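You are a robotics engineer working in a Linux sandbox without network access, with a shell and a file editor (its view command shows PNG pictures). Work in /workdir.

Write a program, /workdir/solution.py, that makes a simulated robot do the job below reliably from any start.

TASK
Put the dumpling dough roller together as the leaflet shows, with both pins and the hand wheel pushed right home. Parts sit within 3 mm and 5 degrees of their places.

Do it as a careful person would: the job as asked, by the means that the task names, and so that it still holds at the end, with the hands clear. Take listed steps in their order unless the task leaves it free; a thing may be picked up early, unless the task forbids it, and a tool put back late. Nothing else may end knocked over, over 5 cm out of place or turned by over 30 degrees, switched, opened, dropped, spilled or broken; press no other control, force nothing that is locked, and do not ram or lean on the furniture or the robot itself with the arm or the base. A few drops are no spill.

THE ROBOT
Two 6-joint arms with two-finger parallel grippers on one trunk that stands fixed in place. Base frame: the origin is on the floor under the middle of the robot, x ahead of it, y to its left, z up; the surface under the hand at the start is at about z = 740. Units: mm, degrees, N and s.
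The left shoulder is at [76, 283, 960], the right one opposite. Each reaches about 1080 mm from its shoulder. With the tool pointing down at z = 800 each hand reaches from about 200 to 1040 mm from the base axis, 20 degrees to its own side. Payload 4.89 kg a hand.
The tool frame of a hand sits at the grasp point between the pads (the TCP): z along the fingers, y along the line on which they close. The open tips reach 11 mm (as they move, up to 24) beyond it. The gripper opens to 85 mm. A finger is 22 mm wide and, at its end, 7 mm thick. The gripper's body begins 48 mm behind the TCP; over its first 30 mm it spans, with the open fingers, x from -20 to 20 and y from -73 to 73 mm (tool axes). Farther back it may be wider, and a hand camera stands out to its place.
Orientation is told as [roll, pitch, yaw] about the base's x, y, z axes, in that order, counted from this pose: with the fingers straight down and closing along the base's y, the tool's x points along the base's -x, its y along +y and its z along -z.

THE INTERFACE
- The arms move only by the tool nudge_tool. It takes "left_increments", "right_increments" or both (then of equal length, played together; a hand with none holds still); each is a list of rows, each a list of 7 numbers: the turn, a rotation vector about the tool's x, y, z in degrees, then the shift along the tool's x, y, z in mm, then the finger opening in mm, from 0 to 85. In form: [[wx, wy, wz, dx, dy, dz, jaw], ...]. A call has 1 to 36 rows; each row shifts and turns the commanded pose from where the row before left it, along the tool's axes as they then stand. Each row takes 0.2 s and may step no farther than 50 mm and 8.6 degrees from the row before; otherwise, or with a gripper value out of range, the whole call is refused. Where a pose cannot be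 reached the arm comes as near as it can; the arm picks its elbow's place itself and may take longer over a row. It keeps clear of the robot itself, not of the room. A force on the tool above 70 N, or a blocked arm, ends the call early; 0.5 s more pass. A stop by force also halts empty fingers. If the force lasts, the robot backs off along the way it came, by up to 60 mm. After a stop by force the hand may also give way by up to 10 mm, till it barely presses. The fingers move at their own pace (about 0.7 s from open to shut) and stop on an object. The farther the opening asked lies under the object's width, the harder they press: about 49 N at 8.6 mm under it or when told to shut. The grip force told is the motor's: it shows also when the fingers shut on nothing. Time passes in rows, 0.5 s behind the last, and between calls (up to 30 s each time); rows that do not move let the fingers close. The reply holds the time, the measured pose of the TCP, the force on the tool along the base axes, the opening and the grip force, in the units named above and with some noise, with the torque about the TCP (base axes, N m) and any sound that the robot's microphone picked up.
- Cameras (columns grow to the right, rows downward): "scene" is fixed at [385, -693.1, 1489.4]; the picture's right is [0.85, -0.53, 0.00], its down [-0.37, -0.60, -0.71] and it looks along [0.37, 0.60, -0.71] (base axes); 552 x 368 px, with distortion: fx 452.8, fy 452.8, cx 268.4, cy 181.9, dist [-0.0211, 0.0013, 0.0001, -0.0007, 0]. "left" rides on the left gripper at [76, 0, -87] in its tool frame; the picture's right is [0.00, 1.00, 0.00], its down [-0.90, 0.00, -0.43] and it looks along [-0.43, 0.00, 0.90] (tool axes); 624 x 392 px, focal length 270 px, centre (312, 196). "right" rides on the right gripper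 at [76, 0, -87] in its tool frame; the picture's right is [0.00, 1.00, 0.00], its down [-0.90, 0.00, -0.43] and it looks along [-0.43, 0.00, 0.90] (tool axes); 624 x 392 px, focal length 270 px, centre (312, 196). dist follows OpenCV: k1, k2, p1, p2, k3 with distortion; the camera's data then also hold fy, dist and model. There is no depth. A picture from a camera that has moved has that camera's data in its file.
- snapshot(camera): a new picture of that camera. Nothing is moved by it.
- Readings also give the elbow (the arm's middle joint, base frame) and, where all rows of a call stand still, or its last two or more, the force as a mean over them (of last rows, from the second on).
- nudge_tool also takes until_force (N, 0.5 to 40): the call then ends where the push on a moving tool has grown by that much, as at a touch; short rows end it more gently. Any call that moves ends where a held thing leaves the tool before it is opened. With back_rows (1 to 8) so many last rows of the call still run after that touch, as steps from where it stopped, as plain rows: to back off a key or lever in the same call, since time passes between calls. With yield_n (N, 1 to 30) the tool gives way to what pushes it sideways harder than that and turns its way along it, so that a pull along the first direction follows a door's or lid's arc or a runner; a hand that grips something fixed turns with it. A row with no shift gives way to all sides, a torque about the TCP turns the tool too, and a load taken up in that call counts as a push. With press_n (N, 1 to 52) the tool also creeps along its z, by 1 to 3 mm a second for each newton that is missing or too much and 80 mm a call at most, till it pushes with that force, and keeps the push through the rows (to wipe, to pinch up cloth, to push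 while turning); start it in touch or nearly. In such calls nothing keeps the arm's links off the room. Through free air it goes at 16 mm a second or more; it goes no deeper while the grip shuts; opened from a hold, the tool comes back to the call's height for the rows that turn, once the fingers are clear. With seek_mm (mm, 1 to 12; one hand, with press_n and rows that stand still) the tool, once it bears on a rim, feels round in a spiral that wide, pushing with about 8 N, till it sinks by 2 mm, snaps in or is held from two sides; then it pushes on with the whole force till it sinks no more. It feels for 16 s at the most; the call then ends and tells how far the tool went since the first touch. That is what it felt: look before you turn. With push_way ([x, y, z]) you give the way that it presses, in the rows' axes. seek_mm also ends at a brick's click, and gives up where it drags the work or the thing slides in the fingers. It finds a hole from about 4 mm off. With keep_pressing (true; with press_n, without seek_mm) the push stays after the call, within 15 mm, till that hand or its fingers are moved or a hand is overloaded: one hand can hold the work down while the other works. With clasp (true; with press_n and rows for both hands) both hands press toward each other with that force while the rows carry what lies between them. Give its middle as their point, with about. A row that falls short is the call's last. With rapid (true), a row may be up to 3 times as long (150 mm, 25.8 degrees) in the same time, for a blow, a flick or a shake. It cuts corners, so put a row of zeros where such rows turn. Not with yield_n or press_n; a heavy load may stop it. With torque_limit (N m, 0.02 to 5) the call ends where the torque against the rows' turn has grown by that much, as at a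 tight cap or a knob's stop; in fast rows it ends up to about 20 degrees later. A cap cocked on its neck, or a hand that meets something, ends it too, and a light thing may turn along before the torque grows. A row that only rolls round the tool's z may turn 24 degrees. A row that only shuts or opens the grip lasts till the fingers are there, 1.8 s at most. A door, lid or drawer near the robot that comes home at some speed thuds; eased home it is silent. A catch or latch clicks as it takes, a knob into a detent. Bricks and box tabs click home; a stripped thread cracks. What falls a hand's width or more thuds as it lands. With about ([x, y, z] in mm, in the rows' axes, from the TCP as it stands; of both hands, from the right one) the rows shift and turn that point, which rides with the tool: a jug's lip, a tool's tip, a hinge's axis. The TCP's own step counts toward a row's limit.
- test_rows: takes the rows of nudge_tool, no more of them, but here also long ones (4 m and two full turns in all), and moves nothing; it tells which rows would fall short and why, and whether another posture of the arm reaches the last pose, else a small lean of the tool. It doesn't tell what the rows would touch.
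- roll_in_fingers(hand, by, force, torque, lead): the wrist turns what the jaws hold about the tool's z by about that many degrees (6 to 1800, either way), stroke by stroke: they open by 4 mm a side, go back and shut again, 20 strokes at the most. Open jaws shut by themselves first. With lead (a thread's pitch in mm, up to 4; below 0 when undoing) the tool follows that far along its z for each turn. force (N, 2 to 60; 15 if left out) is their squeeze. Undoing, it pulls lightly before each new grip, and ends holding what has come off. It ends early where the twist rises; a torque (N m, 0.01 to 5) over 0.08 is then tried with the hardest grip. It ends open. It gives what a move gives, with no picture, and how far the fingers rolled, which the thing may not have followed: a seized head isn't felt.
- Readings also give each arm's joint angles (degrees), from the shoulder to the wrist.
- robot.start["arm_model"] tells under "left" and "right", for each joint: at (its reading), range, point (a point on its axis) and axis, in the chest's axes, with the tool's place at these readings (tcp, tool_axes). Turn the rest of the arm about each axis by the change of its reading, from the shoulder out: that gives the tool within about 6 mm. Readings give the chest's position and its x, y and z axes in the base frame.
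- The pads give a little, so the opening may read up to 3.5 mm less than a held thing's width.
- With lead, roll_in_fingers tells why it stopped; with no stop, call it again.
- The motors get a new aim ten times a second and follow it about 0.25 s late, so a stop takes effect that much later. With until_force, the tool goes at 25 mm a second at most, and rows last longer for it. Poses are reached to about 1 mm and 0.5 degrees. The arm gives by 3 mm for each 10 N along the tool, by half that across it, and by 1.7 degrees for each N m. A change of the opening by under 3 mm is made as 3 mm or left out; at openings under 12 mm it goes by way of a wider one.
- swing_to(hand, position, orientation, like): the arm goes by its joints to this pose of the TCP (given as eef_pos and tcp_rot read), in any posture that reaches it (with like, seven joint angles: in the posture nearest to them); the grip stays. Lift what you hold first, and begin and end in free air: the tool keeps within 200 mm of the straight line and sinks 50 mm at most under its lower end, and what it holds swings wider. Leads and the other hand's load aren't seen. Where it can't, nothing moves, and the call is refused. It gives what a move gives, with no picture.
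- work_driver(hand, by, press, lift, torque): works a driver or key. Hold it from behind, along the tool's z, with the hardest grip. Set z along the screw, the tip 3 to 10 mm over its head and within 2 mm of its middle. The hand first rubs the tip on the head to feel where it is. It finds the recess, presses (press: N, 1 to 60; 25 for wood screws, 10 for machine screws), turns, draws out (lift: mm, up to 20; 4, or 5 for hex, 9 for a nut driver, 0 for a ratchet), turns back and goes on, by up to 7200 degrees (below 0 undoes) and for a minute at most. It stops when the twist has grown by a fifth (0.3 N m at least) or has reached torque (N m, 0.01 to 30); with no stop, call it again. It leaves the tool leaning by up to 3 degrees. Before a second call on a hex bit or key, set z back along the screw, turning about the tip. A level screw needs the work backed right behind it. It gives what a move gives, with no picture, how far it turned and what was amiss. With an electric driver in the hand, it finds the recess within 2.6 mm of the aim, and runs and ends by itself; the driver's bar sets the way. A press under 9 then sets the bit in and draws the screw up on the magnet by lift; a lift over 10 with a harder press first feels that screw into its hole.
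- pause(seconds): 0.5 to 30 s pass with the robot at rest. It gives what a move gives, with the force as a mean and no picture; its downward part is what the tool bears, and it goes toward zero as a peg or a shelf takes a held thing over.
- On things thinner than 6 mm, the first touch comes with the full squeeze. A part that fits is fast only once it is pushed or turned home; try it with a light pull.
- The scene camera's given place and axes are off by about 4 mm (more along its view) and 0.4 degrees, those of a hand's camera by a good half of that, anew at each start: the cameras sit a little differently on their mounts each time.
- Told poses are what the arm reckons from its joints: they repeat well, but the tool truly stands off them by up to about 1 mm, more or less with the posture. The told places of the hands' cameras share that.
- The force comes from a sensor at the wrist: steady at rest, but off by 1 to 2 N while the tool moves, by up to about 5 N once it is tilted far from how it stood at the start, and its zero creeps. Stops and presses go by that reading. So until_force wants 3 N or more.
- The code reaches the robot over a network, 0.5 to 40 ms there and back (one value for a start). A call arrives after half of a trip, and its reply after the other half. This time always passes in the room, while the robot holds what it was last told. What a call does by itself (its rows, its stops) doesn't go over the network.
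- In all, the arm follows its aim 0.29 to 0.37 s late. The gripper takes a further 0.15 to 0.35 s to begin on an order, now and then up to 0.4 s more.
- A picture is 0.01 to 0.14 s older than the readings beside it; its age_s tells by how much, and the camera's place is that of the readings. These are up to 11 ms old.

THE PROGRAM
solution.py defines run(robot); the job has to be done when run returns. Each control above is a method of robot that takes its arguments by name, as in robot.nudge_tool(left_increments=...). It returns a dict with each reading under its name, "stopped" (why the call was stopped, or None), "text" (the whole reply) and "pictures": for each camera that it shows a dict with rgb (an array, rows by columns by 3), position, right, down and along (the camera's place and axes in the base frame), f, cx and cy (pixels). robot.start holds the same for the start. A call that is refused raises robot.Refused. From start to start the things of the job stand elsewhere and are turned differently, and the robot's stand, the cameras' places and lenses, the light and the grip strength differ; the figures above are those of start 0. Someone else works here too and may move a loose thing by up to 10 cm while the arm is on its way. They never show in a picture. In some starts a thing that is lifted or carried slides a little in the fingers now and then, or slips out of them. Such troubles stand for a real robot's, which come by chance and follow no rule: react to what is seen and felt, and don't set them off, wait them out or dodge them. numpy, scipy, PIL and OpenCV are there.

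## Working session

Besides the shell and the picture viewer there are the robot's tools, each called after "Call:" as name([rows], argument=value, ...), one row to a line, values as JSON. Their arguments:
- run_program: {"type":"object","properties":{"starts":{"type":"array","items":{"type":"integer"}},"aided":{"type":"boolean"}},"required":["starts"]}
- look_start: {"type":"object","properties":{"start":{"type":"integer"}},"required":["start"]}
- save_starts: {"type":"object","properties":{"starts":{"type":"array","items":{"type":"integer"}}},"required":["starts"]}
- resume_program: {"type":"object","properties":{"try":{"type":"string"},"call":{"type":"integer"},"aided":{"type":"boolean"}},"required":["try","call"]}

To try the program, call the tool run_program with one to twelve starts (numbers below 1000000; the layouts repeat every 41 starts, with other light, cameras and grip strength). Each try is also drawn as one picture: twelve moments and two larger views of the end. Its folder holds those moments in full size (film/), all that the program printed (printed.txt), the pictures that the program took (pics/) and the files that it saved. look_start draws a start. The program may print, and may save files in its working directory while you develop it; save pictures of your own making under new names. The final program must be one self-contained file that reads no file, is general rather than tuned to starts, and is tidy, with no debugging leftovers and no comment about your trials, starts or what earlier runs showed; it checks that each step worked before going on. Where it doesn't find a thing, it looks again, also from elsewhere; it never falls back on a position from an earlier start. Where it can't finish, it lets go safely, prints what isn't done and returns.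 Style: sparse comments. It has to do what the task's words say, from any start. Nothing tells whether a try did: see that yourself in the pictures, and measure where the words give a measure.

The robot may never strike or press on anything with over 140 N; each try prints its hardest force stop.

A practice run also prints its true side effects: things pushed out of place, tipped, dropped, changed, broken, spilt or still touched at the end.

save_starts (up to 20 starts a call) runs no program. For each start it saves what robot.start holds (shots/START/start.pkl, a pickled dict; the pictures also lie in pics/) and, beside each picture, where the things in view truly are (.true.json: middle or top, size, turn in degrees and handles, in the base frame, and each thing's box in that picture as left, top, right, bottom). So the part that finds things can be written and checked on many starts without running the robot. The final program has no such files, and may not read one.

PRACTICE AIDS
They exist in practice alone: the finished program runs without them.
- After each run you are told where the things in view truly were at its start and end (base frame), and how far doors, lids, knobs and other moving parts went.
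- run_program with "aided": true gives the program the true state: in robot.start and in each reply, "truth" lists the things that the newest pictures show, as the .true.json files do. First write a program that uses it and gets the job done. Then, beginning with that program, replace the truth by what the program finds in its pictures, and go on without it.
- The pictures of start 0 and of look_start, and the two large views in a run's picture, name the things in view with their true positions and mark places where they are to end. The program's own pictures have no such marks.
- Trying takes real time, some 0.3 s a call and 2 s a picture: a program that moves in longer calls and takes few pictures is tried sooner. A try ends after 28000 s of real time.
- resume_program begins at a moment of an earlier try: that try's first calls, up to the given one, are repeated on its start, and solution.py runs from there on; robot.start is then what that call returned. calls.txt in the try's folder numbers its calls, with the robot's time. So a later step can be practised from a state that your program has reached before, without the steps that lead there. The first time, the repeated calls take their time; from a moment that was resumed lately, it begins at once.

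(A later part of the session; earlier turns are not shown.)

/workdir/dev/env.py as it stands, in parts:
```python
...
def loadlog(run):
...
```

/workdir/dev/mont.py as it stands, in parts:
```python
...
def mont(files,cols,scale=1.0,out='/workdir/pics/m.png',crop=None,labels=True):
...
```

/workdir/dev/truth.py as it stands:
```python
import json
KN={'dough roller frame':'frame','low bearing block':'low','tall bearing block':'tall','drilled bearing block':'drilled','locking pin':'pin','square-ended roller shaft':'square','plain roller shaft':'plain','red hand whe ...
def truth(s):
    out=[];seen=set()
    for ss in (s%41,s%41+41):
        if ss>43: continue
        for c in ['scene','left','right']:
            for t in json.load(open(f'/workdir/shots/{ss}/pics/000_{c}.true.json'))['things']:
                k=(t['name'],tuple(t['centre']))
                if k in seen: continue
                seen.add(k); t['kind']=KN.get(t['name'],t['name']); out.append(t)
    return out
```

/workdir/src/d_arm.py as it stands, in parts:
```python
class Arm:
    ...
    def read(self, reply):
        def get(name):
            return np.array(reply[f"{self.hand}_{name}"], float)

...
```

View /workdir/runs/021_start0/film.png

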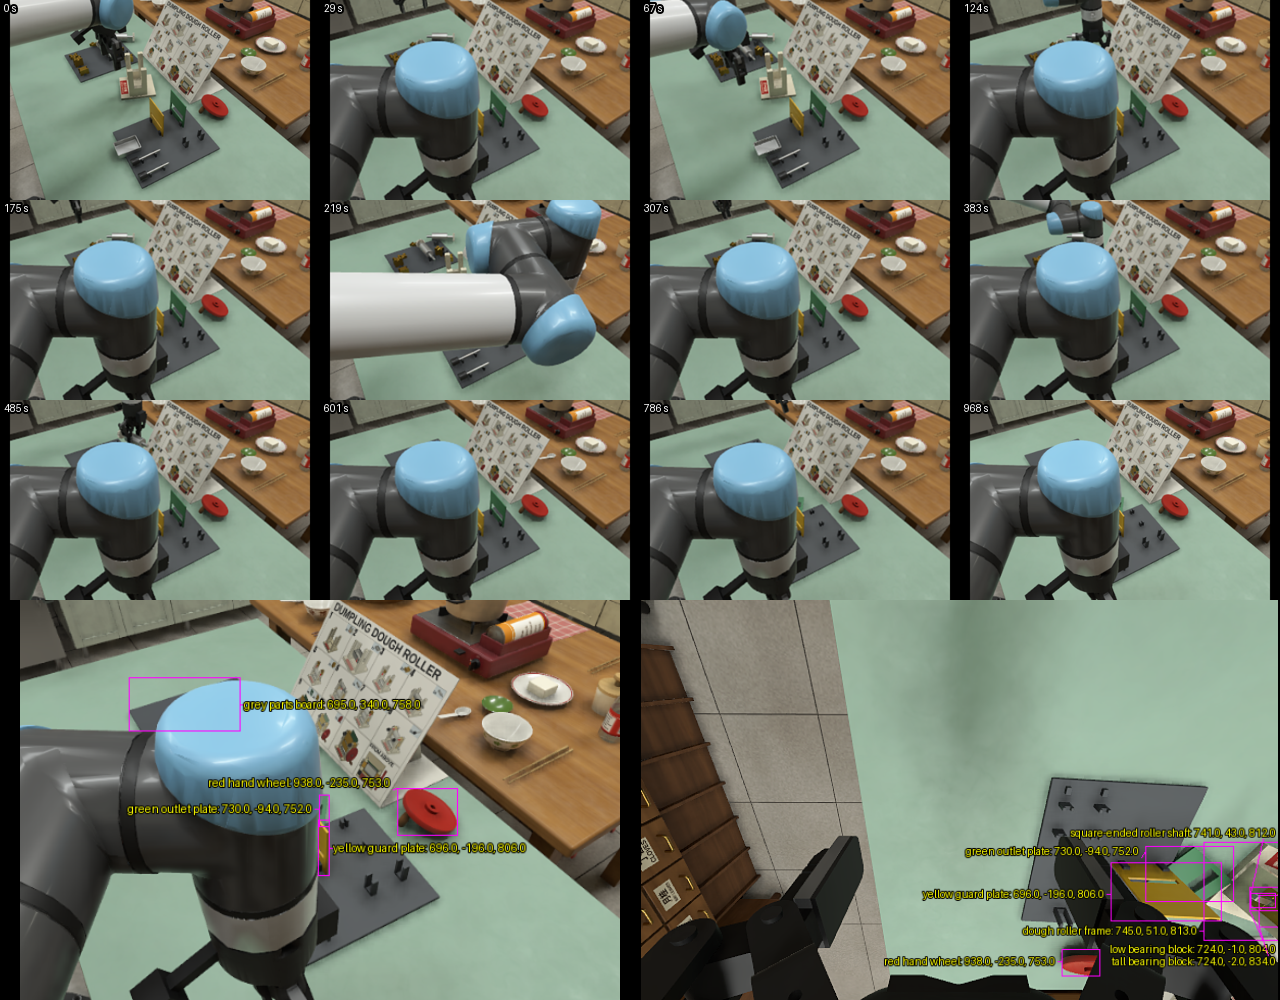

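```bash
cd /workdir && grep -v "chain\|again\|  frame " runs/021_start10/notes.txt | cut -c1-170 | sed 's/^c[0-9]* //' | awk 'NR<=14 || /TEXT heard|TROUBLE|SLID| in |felt| on |push|wheel|shaft|MOVED/' | cut -c1-150; cat dev/hook.py; nproc; free -g
```

```text
p32 t144 survey leaflet 0.63 frame 0.67 yellow 0.95 green 0.87 wheel 0.76 drilled 0.77 low 0.73 tall 0.72 low 0.73 drilled 0.77 tall 0.62 plain 0.71 t
p32 t144 awkward [0.6 0.1 0.9 0.4 4.7 0.0 0.0 40.0]
p32 t144   options 7.53 [723.3 -106.2 89.3] 7.51 [743.3 -126.2 -90.7] 8.39 [683.3 -66.2 74.3] 14.37 [703.3 -106.2 119.3]
p33 t199   TEXT stopped in row 25 (left hand): the held thing left the tool; the commanded pose is now the measured one
p33 t199   dragged [-28.4 -34.9 -12.1 0.5 -0.5 -40.6] [-4.0 -2.1 -3.2] stopped in row 25 (left hand): the held thing left the tool; the commanded pose
p33 t202   down [-28.5 -34.4 -7.0 0.6 -0.7 -40.7] [-2.3 0.1 5.8] None
p49 t277 survey leaflet 0.63 frame 0.67 yellow 0.95 green 0.87 wheel 0.76 drilled 0.77 low 0.73 tall 0.72 low 0.73 drilled 0.77 tall 0.62 plain 0.71 t
p49 t277 awkward [0.6 0.0 1.4 0.5 3.4 0.0 0.0 12.0]
p49 t277   options 5.95 [735.7 -106.0 -86.5] 6.95 [735.7 -86.0 -116.5] 7.95 [675.7 -86.0 -86.5] 8.95 [735.7 -86.0 78.5]
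p50 t330   TEXT stopped in row 22 (left hand): the held thing left the tool; the commanded pose is now the measured one
p50 t330   dragged [-2.9 -10.9 -11.4 0.4 0.1 -5.2] [-5.7 0.2 -2.1] stopped in row 22 (left hand): the held thing left the tool; the commanded pose is 
p50 t333   down [-3.4 -11.0 -2.3 0.3 0.1 -5.3] [-2.8 -0.9 1.8] None
p66 t407 survey leaflet 0.63 frame 0.67 yellow 0.95 green 0.87 wheel 0.76 drilled 0.77 low 0.73 tall 0.72 low 0.73 drilled 0.77 tall 0.62 plain 0.71 t
p66 t407 awkward [0.6 0.0 0.8 0.4 2.1 0.0 0.0 0.0]
p68 t446   in 0.29 0 [0.0 -0.5 0.9] [0.0 -0.2 0.3 -0.1 0.0 -0.1]
p69 t449 low block on the gear side 2.60 left short 16 at [577.3 264.9 755.9] G [0.0 0.0 22.5 127.3 -127.3 0.0]
p70 t473  low block on the gear side 2.00 left short 16
p71 t483   in 89.89 16 [0.4 -0.2 0.6] [-0.1 0.0 89.9 0.1 -0.0 -0.1]
p72 t487   in 89.34 16 [0.1 -0.5 0.6] [-0.3 0.2 89.3 0.1 0.1 -0.0]
p72 t499   felt 9.69 [0.4 -0.5 -1.1] [-0.3 1.9 9.7 1.8 0.9 0.2]
p73 t510 low block on the wheel side 3.93 right short 20 at [652.7 264.7 756.2] G [0.0 0.0 19.5 127.3 127.3 -0.0]
p74 t534  low block on the wheel side 2.50 right short 20
p76 t549   SLID [-3.5 0.0 1.2 0.0 8.5 -0.0]
p76 t549  low block on the wheel side 2.54 right short 20
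p78 t558   SLID [2.3 -0.0 0.6 0.0 -8.6 0.1]
p78 t558  low block on the wheel side 2.00 right short 16
p79 t566   SLID [-2.6 0.0 0.8 -0.0 7.5 -0.0]
p79 t566  low block on the wheel side 2.53 right short 20
p81 t576   SLID [2.6 -0.0 -0.5 0.0 -7.1 0.0]
p81 t576  low block on the wheel side 2.00 right short 16
p82 t584   SLID [-2.4 0.0 0.2 -0.0 7.5 -0.0]
p82 t584  low block on the wheel side 2.53 right short 20
p84 t594   SLID [2.6 -0.0 0.5 0.0 -8.7 0.0]
p84 t594  low block on the wheel side 2.00 right short 16
p86 t603   SLID [-3.0 0.0 0.3 -0.0 9.3 -0.0]
p86 t603  low block on the wheel side 2.53 right short 20
p88 t613   SLID [2.6 -0.0 -0.5 0.0 -7.3 0.0]
p88 t613  low block on the wheel side 2.50 right short 20
p90 t622   in 19.67 20 [0.1 -0.9 -0.9] [-0.2 -0.2 19.7 0.1 -0.3 0.0]
p93 t664   in 1.40 0 [-0.1 -0.3 -4.0] [-0.1 -0.1 1.4 -0.3 0.3 -0.2]
p94 t667 tall block on the gear side 0.00 left short 0 at [640.5 203.0 770.1] G [-0.0 0.0 28.5 127.3 127.3 -0.0]
p95 t681  tall block on the gear side 0.00 left short 0
p96 t690   in 73.73 0 [0.4 -0.4 -1.5] [0.8 0.3 73.7 0.2 -0.1 0.1]
p97 t694   in 73.83 0 [0.1 -0.7 -1.9] [-0.4 -0.1 73.8 -0.2 0.2 -0.0]
p97 t702   felt -1.47 [-0.0 -0.9 -1.5] [0.4 -0.7 -1.5 0.2 0.1 -0.0]
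p98 t706 tall block on the wheel side 0.87 right short 0 at [682.2 337.8 761.9] G [-0.0 -16.0 27.7 -110.4 -110.4 -29.6]
p99 t731  tall block on the wheel side 0.44 right short 0
p100 t746   in -0.28 0 [0.1 -1.7 -2.5] [-0.1 0.7 -0.3 0.1 -0.0 0.2]
p103 t785   in 1.30 0 [0.2 -0.9 -1.9] [0.2 -0.2 1.3 0.2 0.3 -0.1]
p104 t789 drilled block on the gear side 1.15 left short 8 at [817.2 44.9 755.3] G [-0.0 0.0 26.5 127.3 -127.3 0.0]
p105 t803  drilled block on the gear side 1.00 left short 8
p106 t811   in 29.53 8 [0.6 -0.3 0.3] [-0.1 0.3 29.5 0.2 -0.2 0.1]
p107 t815   in 29.45 8 [0.4 -0.4 -1.3] [0.2 0.2 29.5 -0.3 -0.1 -0.0]
p107 t820   felt 0.37 [0.3 -0.1 0.9] [0.2 1.5 0.4 0.2 1.1 -0.3]
p108 t825 drilled block on the wheel side 1.10 right short 4 at [577.2 115.2 762.5] G [-0.0 0.0 29.5 127.3 127.3 -0.0]
p109 t848  drilled block on the wheel side 0.50 right short 4
p110 t864   in 30.22 4 [0.4 -1.0 -0.6] [0.5 -0.1 30.2 -0.1 -0.2 -0.1]
p111 t868   in 30.13 4 [-0.1 -1.2 -1.4] [0.1 0.5 30.1 0.1 0.1 -0.0]
p111 t874   felt -0.76 [0.3 -0.7 0.1] [-0.1 -0.7 -0.8 -0.7 -0.2 0.6]
p112 t879 pin on the gear side 0.06 right short 0 at [503.1 -399.4 749.7] G [0.0 -43.0 14.6 127.3 -127.3 0.0]
p113 t902  pin on the gear side 0.00 right short 0
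p114 t914   in -0.90 0 [1.4 -3.6 -0.5] [-0.3 0.9 -1.3 -0.2 -0.1 -0.0]
p115 t919 pin on the wheel side 1.44 right short 0 at [561.4 -436.9 760.8] G [-7.0 -43.0 19.4 116.4 116.4 20.5]
p116 t937  pin on the wheel side 0.00 right short 0
p117 t947   in 45.53 0 [0.5 -0.3 -4.8] [0.3 -45.5 -0.5 -0.3 -0.2 -0.2]
p117 t950   on 1.69 [0.1 -4.4 -6.2] [0.6 -1.7 -0.4 -0.1 0.0 -0.2]
p121 t984   in 96.83 0 [0.3 -1.3 0.9] [0.1 0.2 96.8 0.0 -0.1 0.3]
p123 t988   in 96.99 0 [0.9 -1.1 0.4] [0.1 0.3 97.0 -0.0 -0.1 -0.1]
p125 t992   in 96.89 0 [0.0 -1.0 0.8] [0.9 -0.3 96.9 -0.0 -0.0 -0.1]
p127 t996   in 97.01 0 [0.5 -1.9 1.0] [-0.1 -0.6 97.0 0.3 -0.1 -0.1]
p129 t1004   in 0.73 0 [0.9 -1.3 1.2] [-0.5 0.5 0.7 0.2 0.1 -0.0]
p134 t1049   in 96.94 0 [1.0 -1.2 1.2] [-0.0 0.3 96.9 0.4 -0.3 -0.1]
p136 t1053   in 96.62 0 [1.0 -1.3 0.4] [-0.1 -0.0 96.6 -0.2 0.1 0.3]
p138 t1057   in 96.92 0 [0.3 -1.7 0.5] [0.7 -0.5 96.9 -0.4 0.0 -0.2]
p140 t1065   in 0.28 0 [0.1 -2.1 0.9] [-0.1 0.4 0.3 0.1 -0.2 0.2]
p142 t1069 hand wheel 1.00 right short 8 at [779.9 -443.9 807.0] G [1.5 0.0 59.8 127.3 -127.3 0.0]
p143 t1090  hand wheel 1.00 right short 8
p145 t1106   shaft 0.54 [0.4 -0.3 72.5 0.9 0.5 0.2] 0.93
p147 t1108   shaft 0.49 [0.2 0.1 71.1 1.8 -0.1 0.1] 1.84
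p147 t1111   in 8.43 8 [1.6 -0.8 -0.7] [8.4 0.3 0.4 0.2 -0.2 0.1]
p149 t1115   push right [26.2 0.7 21.0 177.2 -0.3 -18.6] 10
p149 t1137   pushed 1.30 False [1.2 -1.5 -0.4]


_calls = [0, 0, 0.0]
def note(*a):
    def f(v):
        if isinstance(v, np.ndarray): return str(np.round(untwist(v) if v.shape == (4, 4) else v, 1).tolist()).replace(', ', ' ')
        return f'{v:.2f}' if isinstance(v, (float, np.floating)) else str(v)
    with open('notes.txt', 'a') as o: o.write(f'c{_calls[0]} p{_calls[1]} t{_calls[2]:.0f} ' + ' '.join(map(f, a)) + '\n')
def keep(job, name):
    import pickle
    things = [{k: v for k, v in vars(t).items() if k != 'shape'} for t in job.things]
    at = lambda t: job.things.index(t) if t in job.things else None
    arms = [{k: at(v) if k == 'load' else (v and dict(vars(v), arm=None)) if k == 'grip' else v for k, v in vars(a).items() if k not in ('robot', 'chain')} for a in job.arms]
    with open('states.pkl', 'ab') as f: pickle.dump(dict(name=name, call=_calls[0], things=things, arms=arms, top=job.top, seats=[at(s.part) for s in job.seats]), f)
class _Log:
    def __init__(s, r): s.r, s.start, s.Refused, s.log = r, r.start, r.Refused, []; s.put('start', {}, r.start)
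    def put(s, n, kw, rep):
        import pickle
        rep = dict(rep, pictures={c: {k: v for k, v in p.items() if k != 'rgb'} for c, p in (rep.get('pictures') or {}).items()})
        with open('log.pkl', 'ab') as f: pickle.dump((n, kw, rep), f)
    def __getattr__(s, n):
        def call(**kw):
            rep = getattr(s.r, n)(**kw); s.put(n, kw, rep)
            _calls[0] += 1; _calls[1] += n == 'snapshot'; _calls[2] = rep.get('time', _calls[2])
            return rep
        return call
_run = run
def run(robot):
    try: _run(_Log(robot))
    except Exception:
        import traceback; note(traceback.format_exc()); print('crashed')
2
               total        used        free      shared  buff/cache   available
Mem:               3           0           3           0           0           3
Swap:              0           0           0
```

```bash
cd /workdir; ls -ld --time-style=full-iso runs/01[5-9]* runs/02* solution.py | awk '{print $6,substr($7,1,8),$9}'; ls -l --time-style=full-iso runs/021_start0 | head -20; tail -3 runs/021_start0/calls.txt | cut -c1-200
```

```text
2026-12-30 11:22:44 runs/015_start36
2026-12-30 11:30:44 runs/016_start36
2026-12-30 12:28:06 runs/017_start0
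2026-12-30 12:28:07 runs/017_start12
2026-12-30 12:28:02 runs/017_start34
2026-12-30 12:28:10 runs/017_start36
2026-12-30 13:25:01 runs/018_start10
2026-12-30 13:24:45 runs/018_start11
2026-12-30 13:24:14 runs/018_start3
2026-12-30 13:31:15 runs/018_start34
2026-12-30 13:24:22 runs/018_start36
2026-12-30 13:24:37 runs/018_start39
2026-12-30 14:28:14 runs/019_start0
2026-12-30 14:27:57 runs/019_start36
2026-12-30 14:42:04 runs/020_start10
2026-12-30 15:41:14 runs/021_start0
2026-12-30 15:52:04 runs/021_start10
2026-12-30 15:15:17 solution.py
total 3704
-rw-r--r-- 1 agent agent    9672 1970-01-01 00:00:00.000000000 +0000 calls.txt
drwxr-xr-x 2 agent agent    4096 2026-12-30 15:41:13.814563385 +0000 film
-rw-r--r-- 1 agent agent 1518306 1970-01-01 00:00:00.000000000 +0000 film.png
-rw-r--r-- 1 agent agent 1806602 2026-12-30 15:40:44.942562167 +0000 log.pkl
-rw-r--r-- 1 agent agent   17432 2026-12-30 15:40:40.066991091 +0000 notes.txt
drwxr-xr-x 2 agent agent   12288 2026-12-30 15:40:39.156525410 +0000 pics
-rw-r--r-- 1 agent agent      98 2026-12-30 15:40:44.942562167 +0000 printed.txt
-rw-r--r-- 1 agent agent   94462 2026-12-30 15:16:04.541135744 +0000 solution.py
-rw-r--r-- 1 agent agent  298157 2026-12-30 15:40:44.942562167 +0000 states.pkl
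437 963.7 s nudge_tool
438 963.7 s snapshot
439 968.3 s nudge_tool
```

```bash
cd /workdir && grep -n "" runs/021_start10/notes.txt | grep " p7[4-9] " | grep -v chain | cut -c1-190 | cut -d: -f2-; cat > /tmp/a.py <<'E'
exec(open('/workdir/dev/env.py').read())
L=loadlog('021_start10')
k=0
for i,(n,kw,rep) in enumerate(L):
    if n=='snapshot': k+=1
    if k==33 and n!='snapshot' and i<90: print(i,round(rep['time'],1),rep['left_eef_pos'],rep['left_tcp_rot'],rep['left_width'],rep['left_wrist_force'],rep['left_torque'],len(kw.get('left_increments',[])))
    if k in(74,75,76,77,78,79) and n=='snapshot': print(k,[ {a:b for a,b in t.items() if a!='box'} for t in rep['truth'] if 'low' in t['name']] if 'truth' in rep else None)
im=[cv2.resize(cv2.imread(p['file'])[120:330,200:430],None,fx=1.8,fy=1.8,interpolation=cv2.INTER_CUBIC) for p in [list(r['pictures'].values())[0] for n,kw,r in L if n=='snapshot'][74:80]]
mont(im,3)
E
python3 /tmp/a.py | cut -c1-330; cat dev/mont.py
```

```text
c200 p74 t528   pick 0.69 0.73 [-0.3 -0.0 -0.0 -0.8 1.0 0.4]
c204 p74 t534   lifted 0.70 [-0.9 -0.8 -1.4]
c204 p74 t534  low block on the wheel side 2.50 right short 20
c207 p75 t547   frame 0.87 [-0.5 0.4 0.8 -0.0 -0.0 -0.1] [-0.1 -0.2 0.1] part 0.76 [-1.9 0.0 1.9 0.0 1.3 -0.0]
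c209 p76 t549   frame 0.85 [-0.5 0.1 0.5 -0.1 0.0 -0.1] [0.0 -0.3 0.2] part 0.76 [-1.9 0.0 -1.0 0.0 7.2 -0.0]
c209 p76 t549   SLID [-3.5 0.0 1.2 0.0 8.5 -0.0]
c209 p76 t549  low block on the wheel side 2.54 right short 20
c211 p77 t557   frame 0.94 [-0.7 0.0 0.6 0.0 0.0 -0.1] [0.1 -0.0 0.3] part 0.73 [1.4 -0.0 0.1 0.0 -5.0 0.0]
c213 p78 t558   frame 0.92 [-0.7 -0.1 0.6 -0.0 0.0 -0.0] [0.2 -0.0 0.3] part 0.73 [0.9 -0.0 0.5 0.0 -3.6 0.0]
c213 p78 t558   SLID [2.3 -0.0 0.6 0.0 -8.6 0.1]
c213 p78 t558  low block on the wheel side 2.00 right short 16
c215 p79 t566   frame 0.86 [-0.5 0.1 0.7 -0.1 -0.0 -0.1] [-0.2 -0.4 0.1] part 0.75 [-2.6 0.0 0.8 -0.0 7.5 -0.0]
c215 p79 t566   SLID [-2.6 0.0 0.8 -0.0 7.5 -0.0]
c215 p79 t566  low block on the wheel side 2.53 right short 20
73 189.1 [708.4, -159.7, 880.5] [0.3, 0.0, 14.4] 85.2 [-0.5, 0.0, 0.0] [0.0, -0.08, -0.02] 3
74 191.0 [708.4, -159.8, 880.4] [0.4, 0.0, 14.2] 75.9 [-1.6, 2.3, 0.3] [-0.81, -0.12, 0.16] 3
75 193.0 [708.6, -159.3, 881.1] [0.2, 0.1, 14.2] 75.9 [0.6, 1.8, -22.6] [-0.54, 0.0, -0.02] 6
76 198.9 [708.0, -97.2, 892.0] [-0.6, -0.4, -50.1] 59.7 [-4.0, -2.1, -3.2] [0.02, -0.17, -0.01] 36
77 201.5 [708.5, -97.3, 886.9] [-0.7, -0.5, -50.0] 59.7 [-2.3, 0.1, 5.8] [-0.05, 0.14, -0.04] 9
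78 203.9 [708.6, -97.8, 887.1] [-0.7, -0.6, -50.1] 85.2 [-0.1, 0.5, 0.1] [-0.07, -0.01, -0.01] 3
79 205.9 [707.8, -96.2, 926.3] [-0.8, -0.2, -50.1] 85.2 [-0.4, 0.1, -0.8] [-0.02, -0.07, -0.02] 6
80 212.7 [445.6, 519.2, 1063.4] [0.1, 0.1, 0.5] 85.2 [-0.4, -0.2, -0.1] [0.05, -0.07, -0.04] 30
81 215.3 [497.4, 467.4, 1044.4] [0.0, -0.1, -25.1] 85.2 [-0.8, 0.3, -0.5] [-0.07, -0.1, -0.03] 9
74 [{'name': 'low bearing block', 'centre': [726.0, -40.0, 804.0], 'size': [25.0, 42.0, 16.0], 'yaw': -54.0, 'tilt': 0, 'foot_top_z': [796.0, 812.0]}, {'name': 'low bearing block', 'centre': [652.0, 265.0, 755.0], 'size': [25.0, 42.0, 16.0], 'yaw': -90.0, 'tilt': 0, 'foot_top_z': [747.0, 763.0]}, {'name': 'yellow guard plate', '
75 [{'name': 'low bearing block', 'centre': [726.0, -40.0, 804.0], 'size': [25.0, 42.0, 16.0], 'yaw': -54.0, 'tilt': 0, 'foot_top_z': [796.0, 812.0]}, {'name': 'low bearing block', 'centre': [793.0, -131.0, 901.0], 'size': [25.0, 42.0, 16.0], 'yaw': -54.0, 'tilt': 2, 'foot_top_z': [892.0, 909.0]}, {'name': 'yellow guard plate', 
76 [{'name': 'low bearing block', 'centre': [726.0, -40.0, 804.0], 'size': [25.0, 42.0, 16.0], 'yaw': -54.0, 'tilt': 0, 'foot_top_z': [796.0, 812.0]}, {'name': 'low bearing block', 'centre': [793.0, -129.0, 905.0], 'size': [25.0, 42.0, 16.0], 'yaw': -54.0, 'tilt': 3, 'foot_top_z': [895.0, 914.0]}, {'name': 'yellow guard plate', 
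77 [{'name': 'low bearing block', 'centre': [726.0, -40.0, 804.0], 'size': [25.0, 42.0, 16.0], 'yaw': -54.0, 'tilt': 0, 'foot_top_z': [796.0, 812.0]}, {'name': 'low bearing block', 'centre': [792.0, -130.0, 902.0], 'size': [25.0, 42.0, 16.0], 'yaw': 125.0, 'tilt': 9, 'foot_top_z': [891.0, 914.0]}, {'name': 'yellow guard plate', 
78 [{'name': 'low bearing block', 'centre': [726.0, -40.0, 804.0], 'size': [25.0, 42.0, 16.0], 'yaw': -54.0, 'tilt': 0, 'foot_top_z': [796.0, 812.0]}, {'name': 'low bearing block', 'centre': [792.0, -130.0, 903.0], 'size': [25.0, 42.0, 16.0], 'yaw': 126.0, 'tilt': 5, 'foot_top_z': [893.0, 913.0]}, {'name': 'yellow guard plate', 
79 [{'name': 'low bearing block', 'centre': [726.0, -40.0, 804.0], 'size': [25.0, 42.0, 16.0], 'yaw': -54.0, 'tilt': 0, 'foot_top_z': [796.0, 812.0]}, {'name': 'low bearing block', 'centre': [793.0, -130.0, 902.0], 'size': [25.0, 42.0, 16.0], 'yaw': -54.0, 'tilt': 2, 'foot_top_z': [894.0, 911.0]}, {'name': 'yellow guard plate', 
import sys,cv2,numpy as np
def mont(files,cols,scale=1.0,out='/workdir/pics/m.png',crop=None,labels=True):
    ims=[]
    for f in files:
        im=cv2.imread(f) if isinstance(f,str) else f
        if crop: im=im[crop[1]:crop[3],crop[0]:crop[2]]
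        im=cv2.resize(im,None,fx=scale,fy=scale,interpolation=cv2.INTER_CUBIC if scale>1 else cv2.INTER_AREA)
        if labels and isinstance(f,str): cv2.putText(im,f[-28:],(3,12),0,0.4,(0,255,255),1)
        ims.append(im)
    h=max(i.shape[0] for i in ims); w=max(i.shape[1] for i in ims)
    rows=(len(ims)+cols-1)//cols
    M=np.zeros((rows*h,cols*w,3),np.uint8)
    for k,i in enumerate(ims): M[k//cols*h:k//cols*h+i.shape[0],k%cols*w:k%cols*w+i.shape[1]]=i
    cv2.imwrite(out,M)
if __name__=='__main__':
    a=sys.argv[1:]
    crop=None
    if a[2].startswith('crop='): crop=[int(x) for x in a.pop(2)[5:].split(',')]
    mont(a[2:],int(a[0]),float(a[1]),crop=crop)
```

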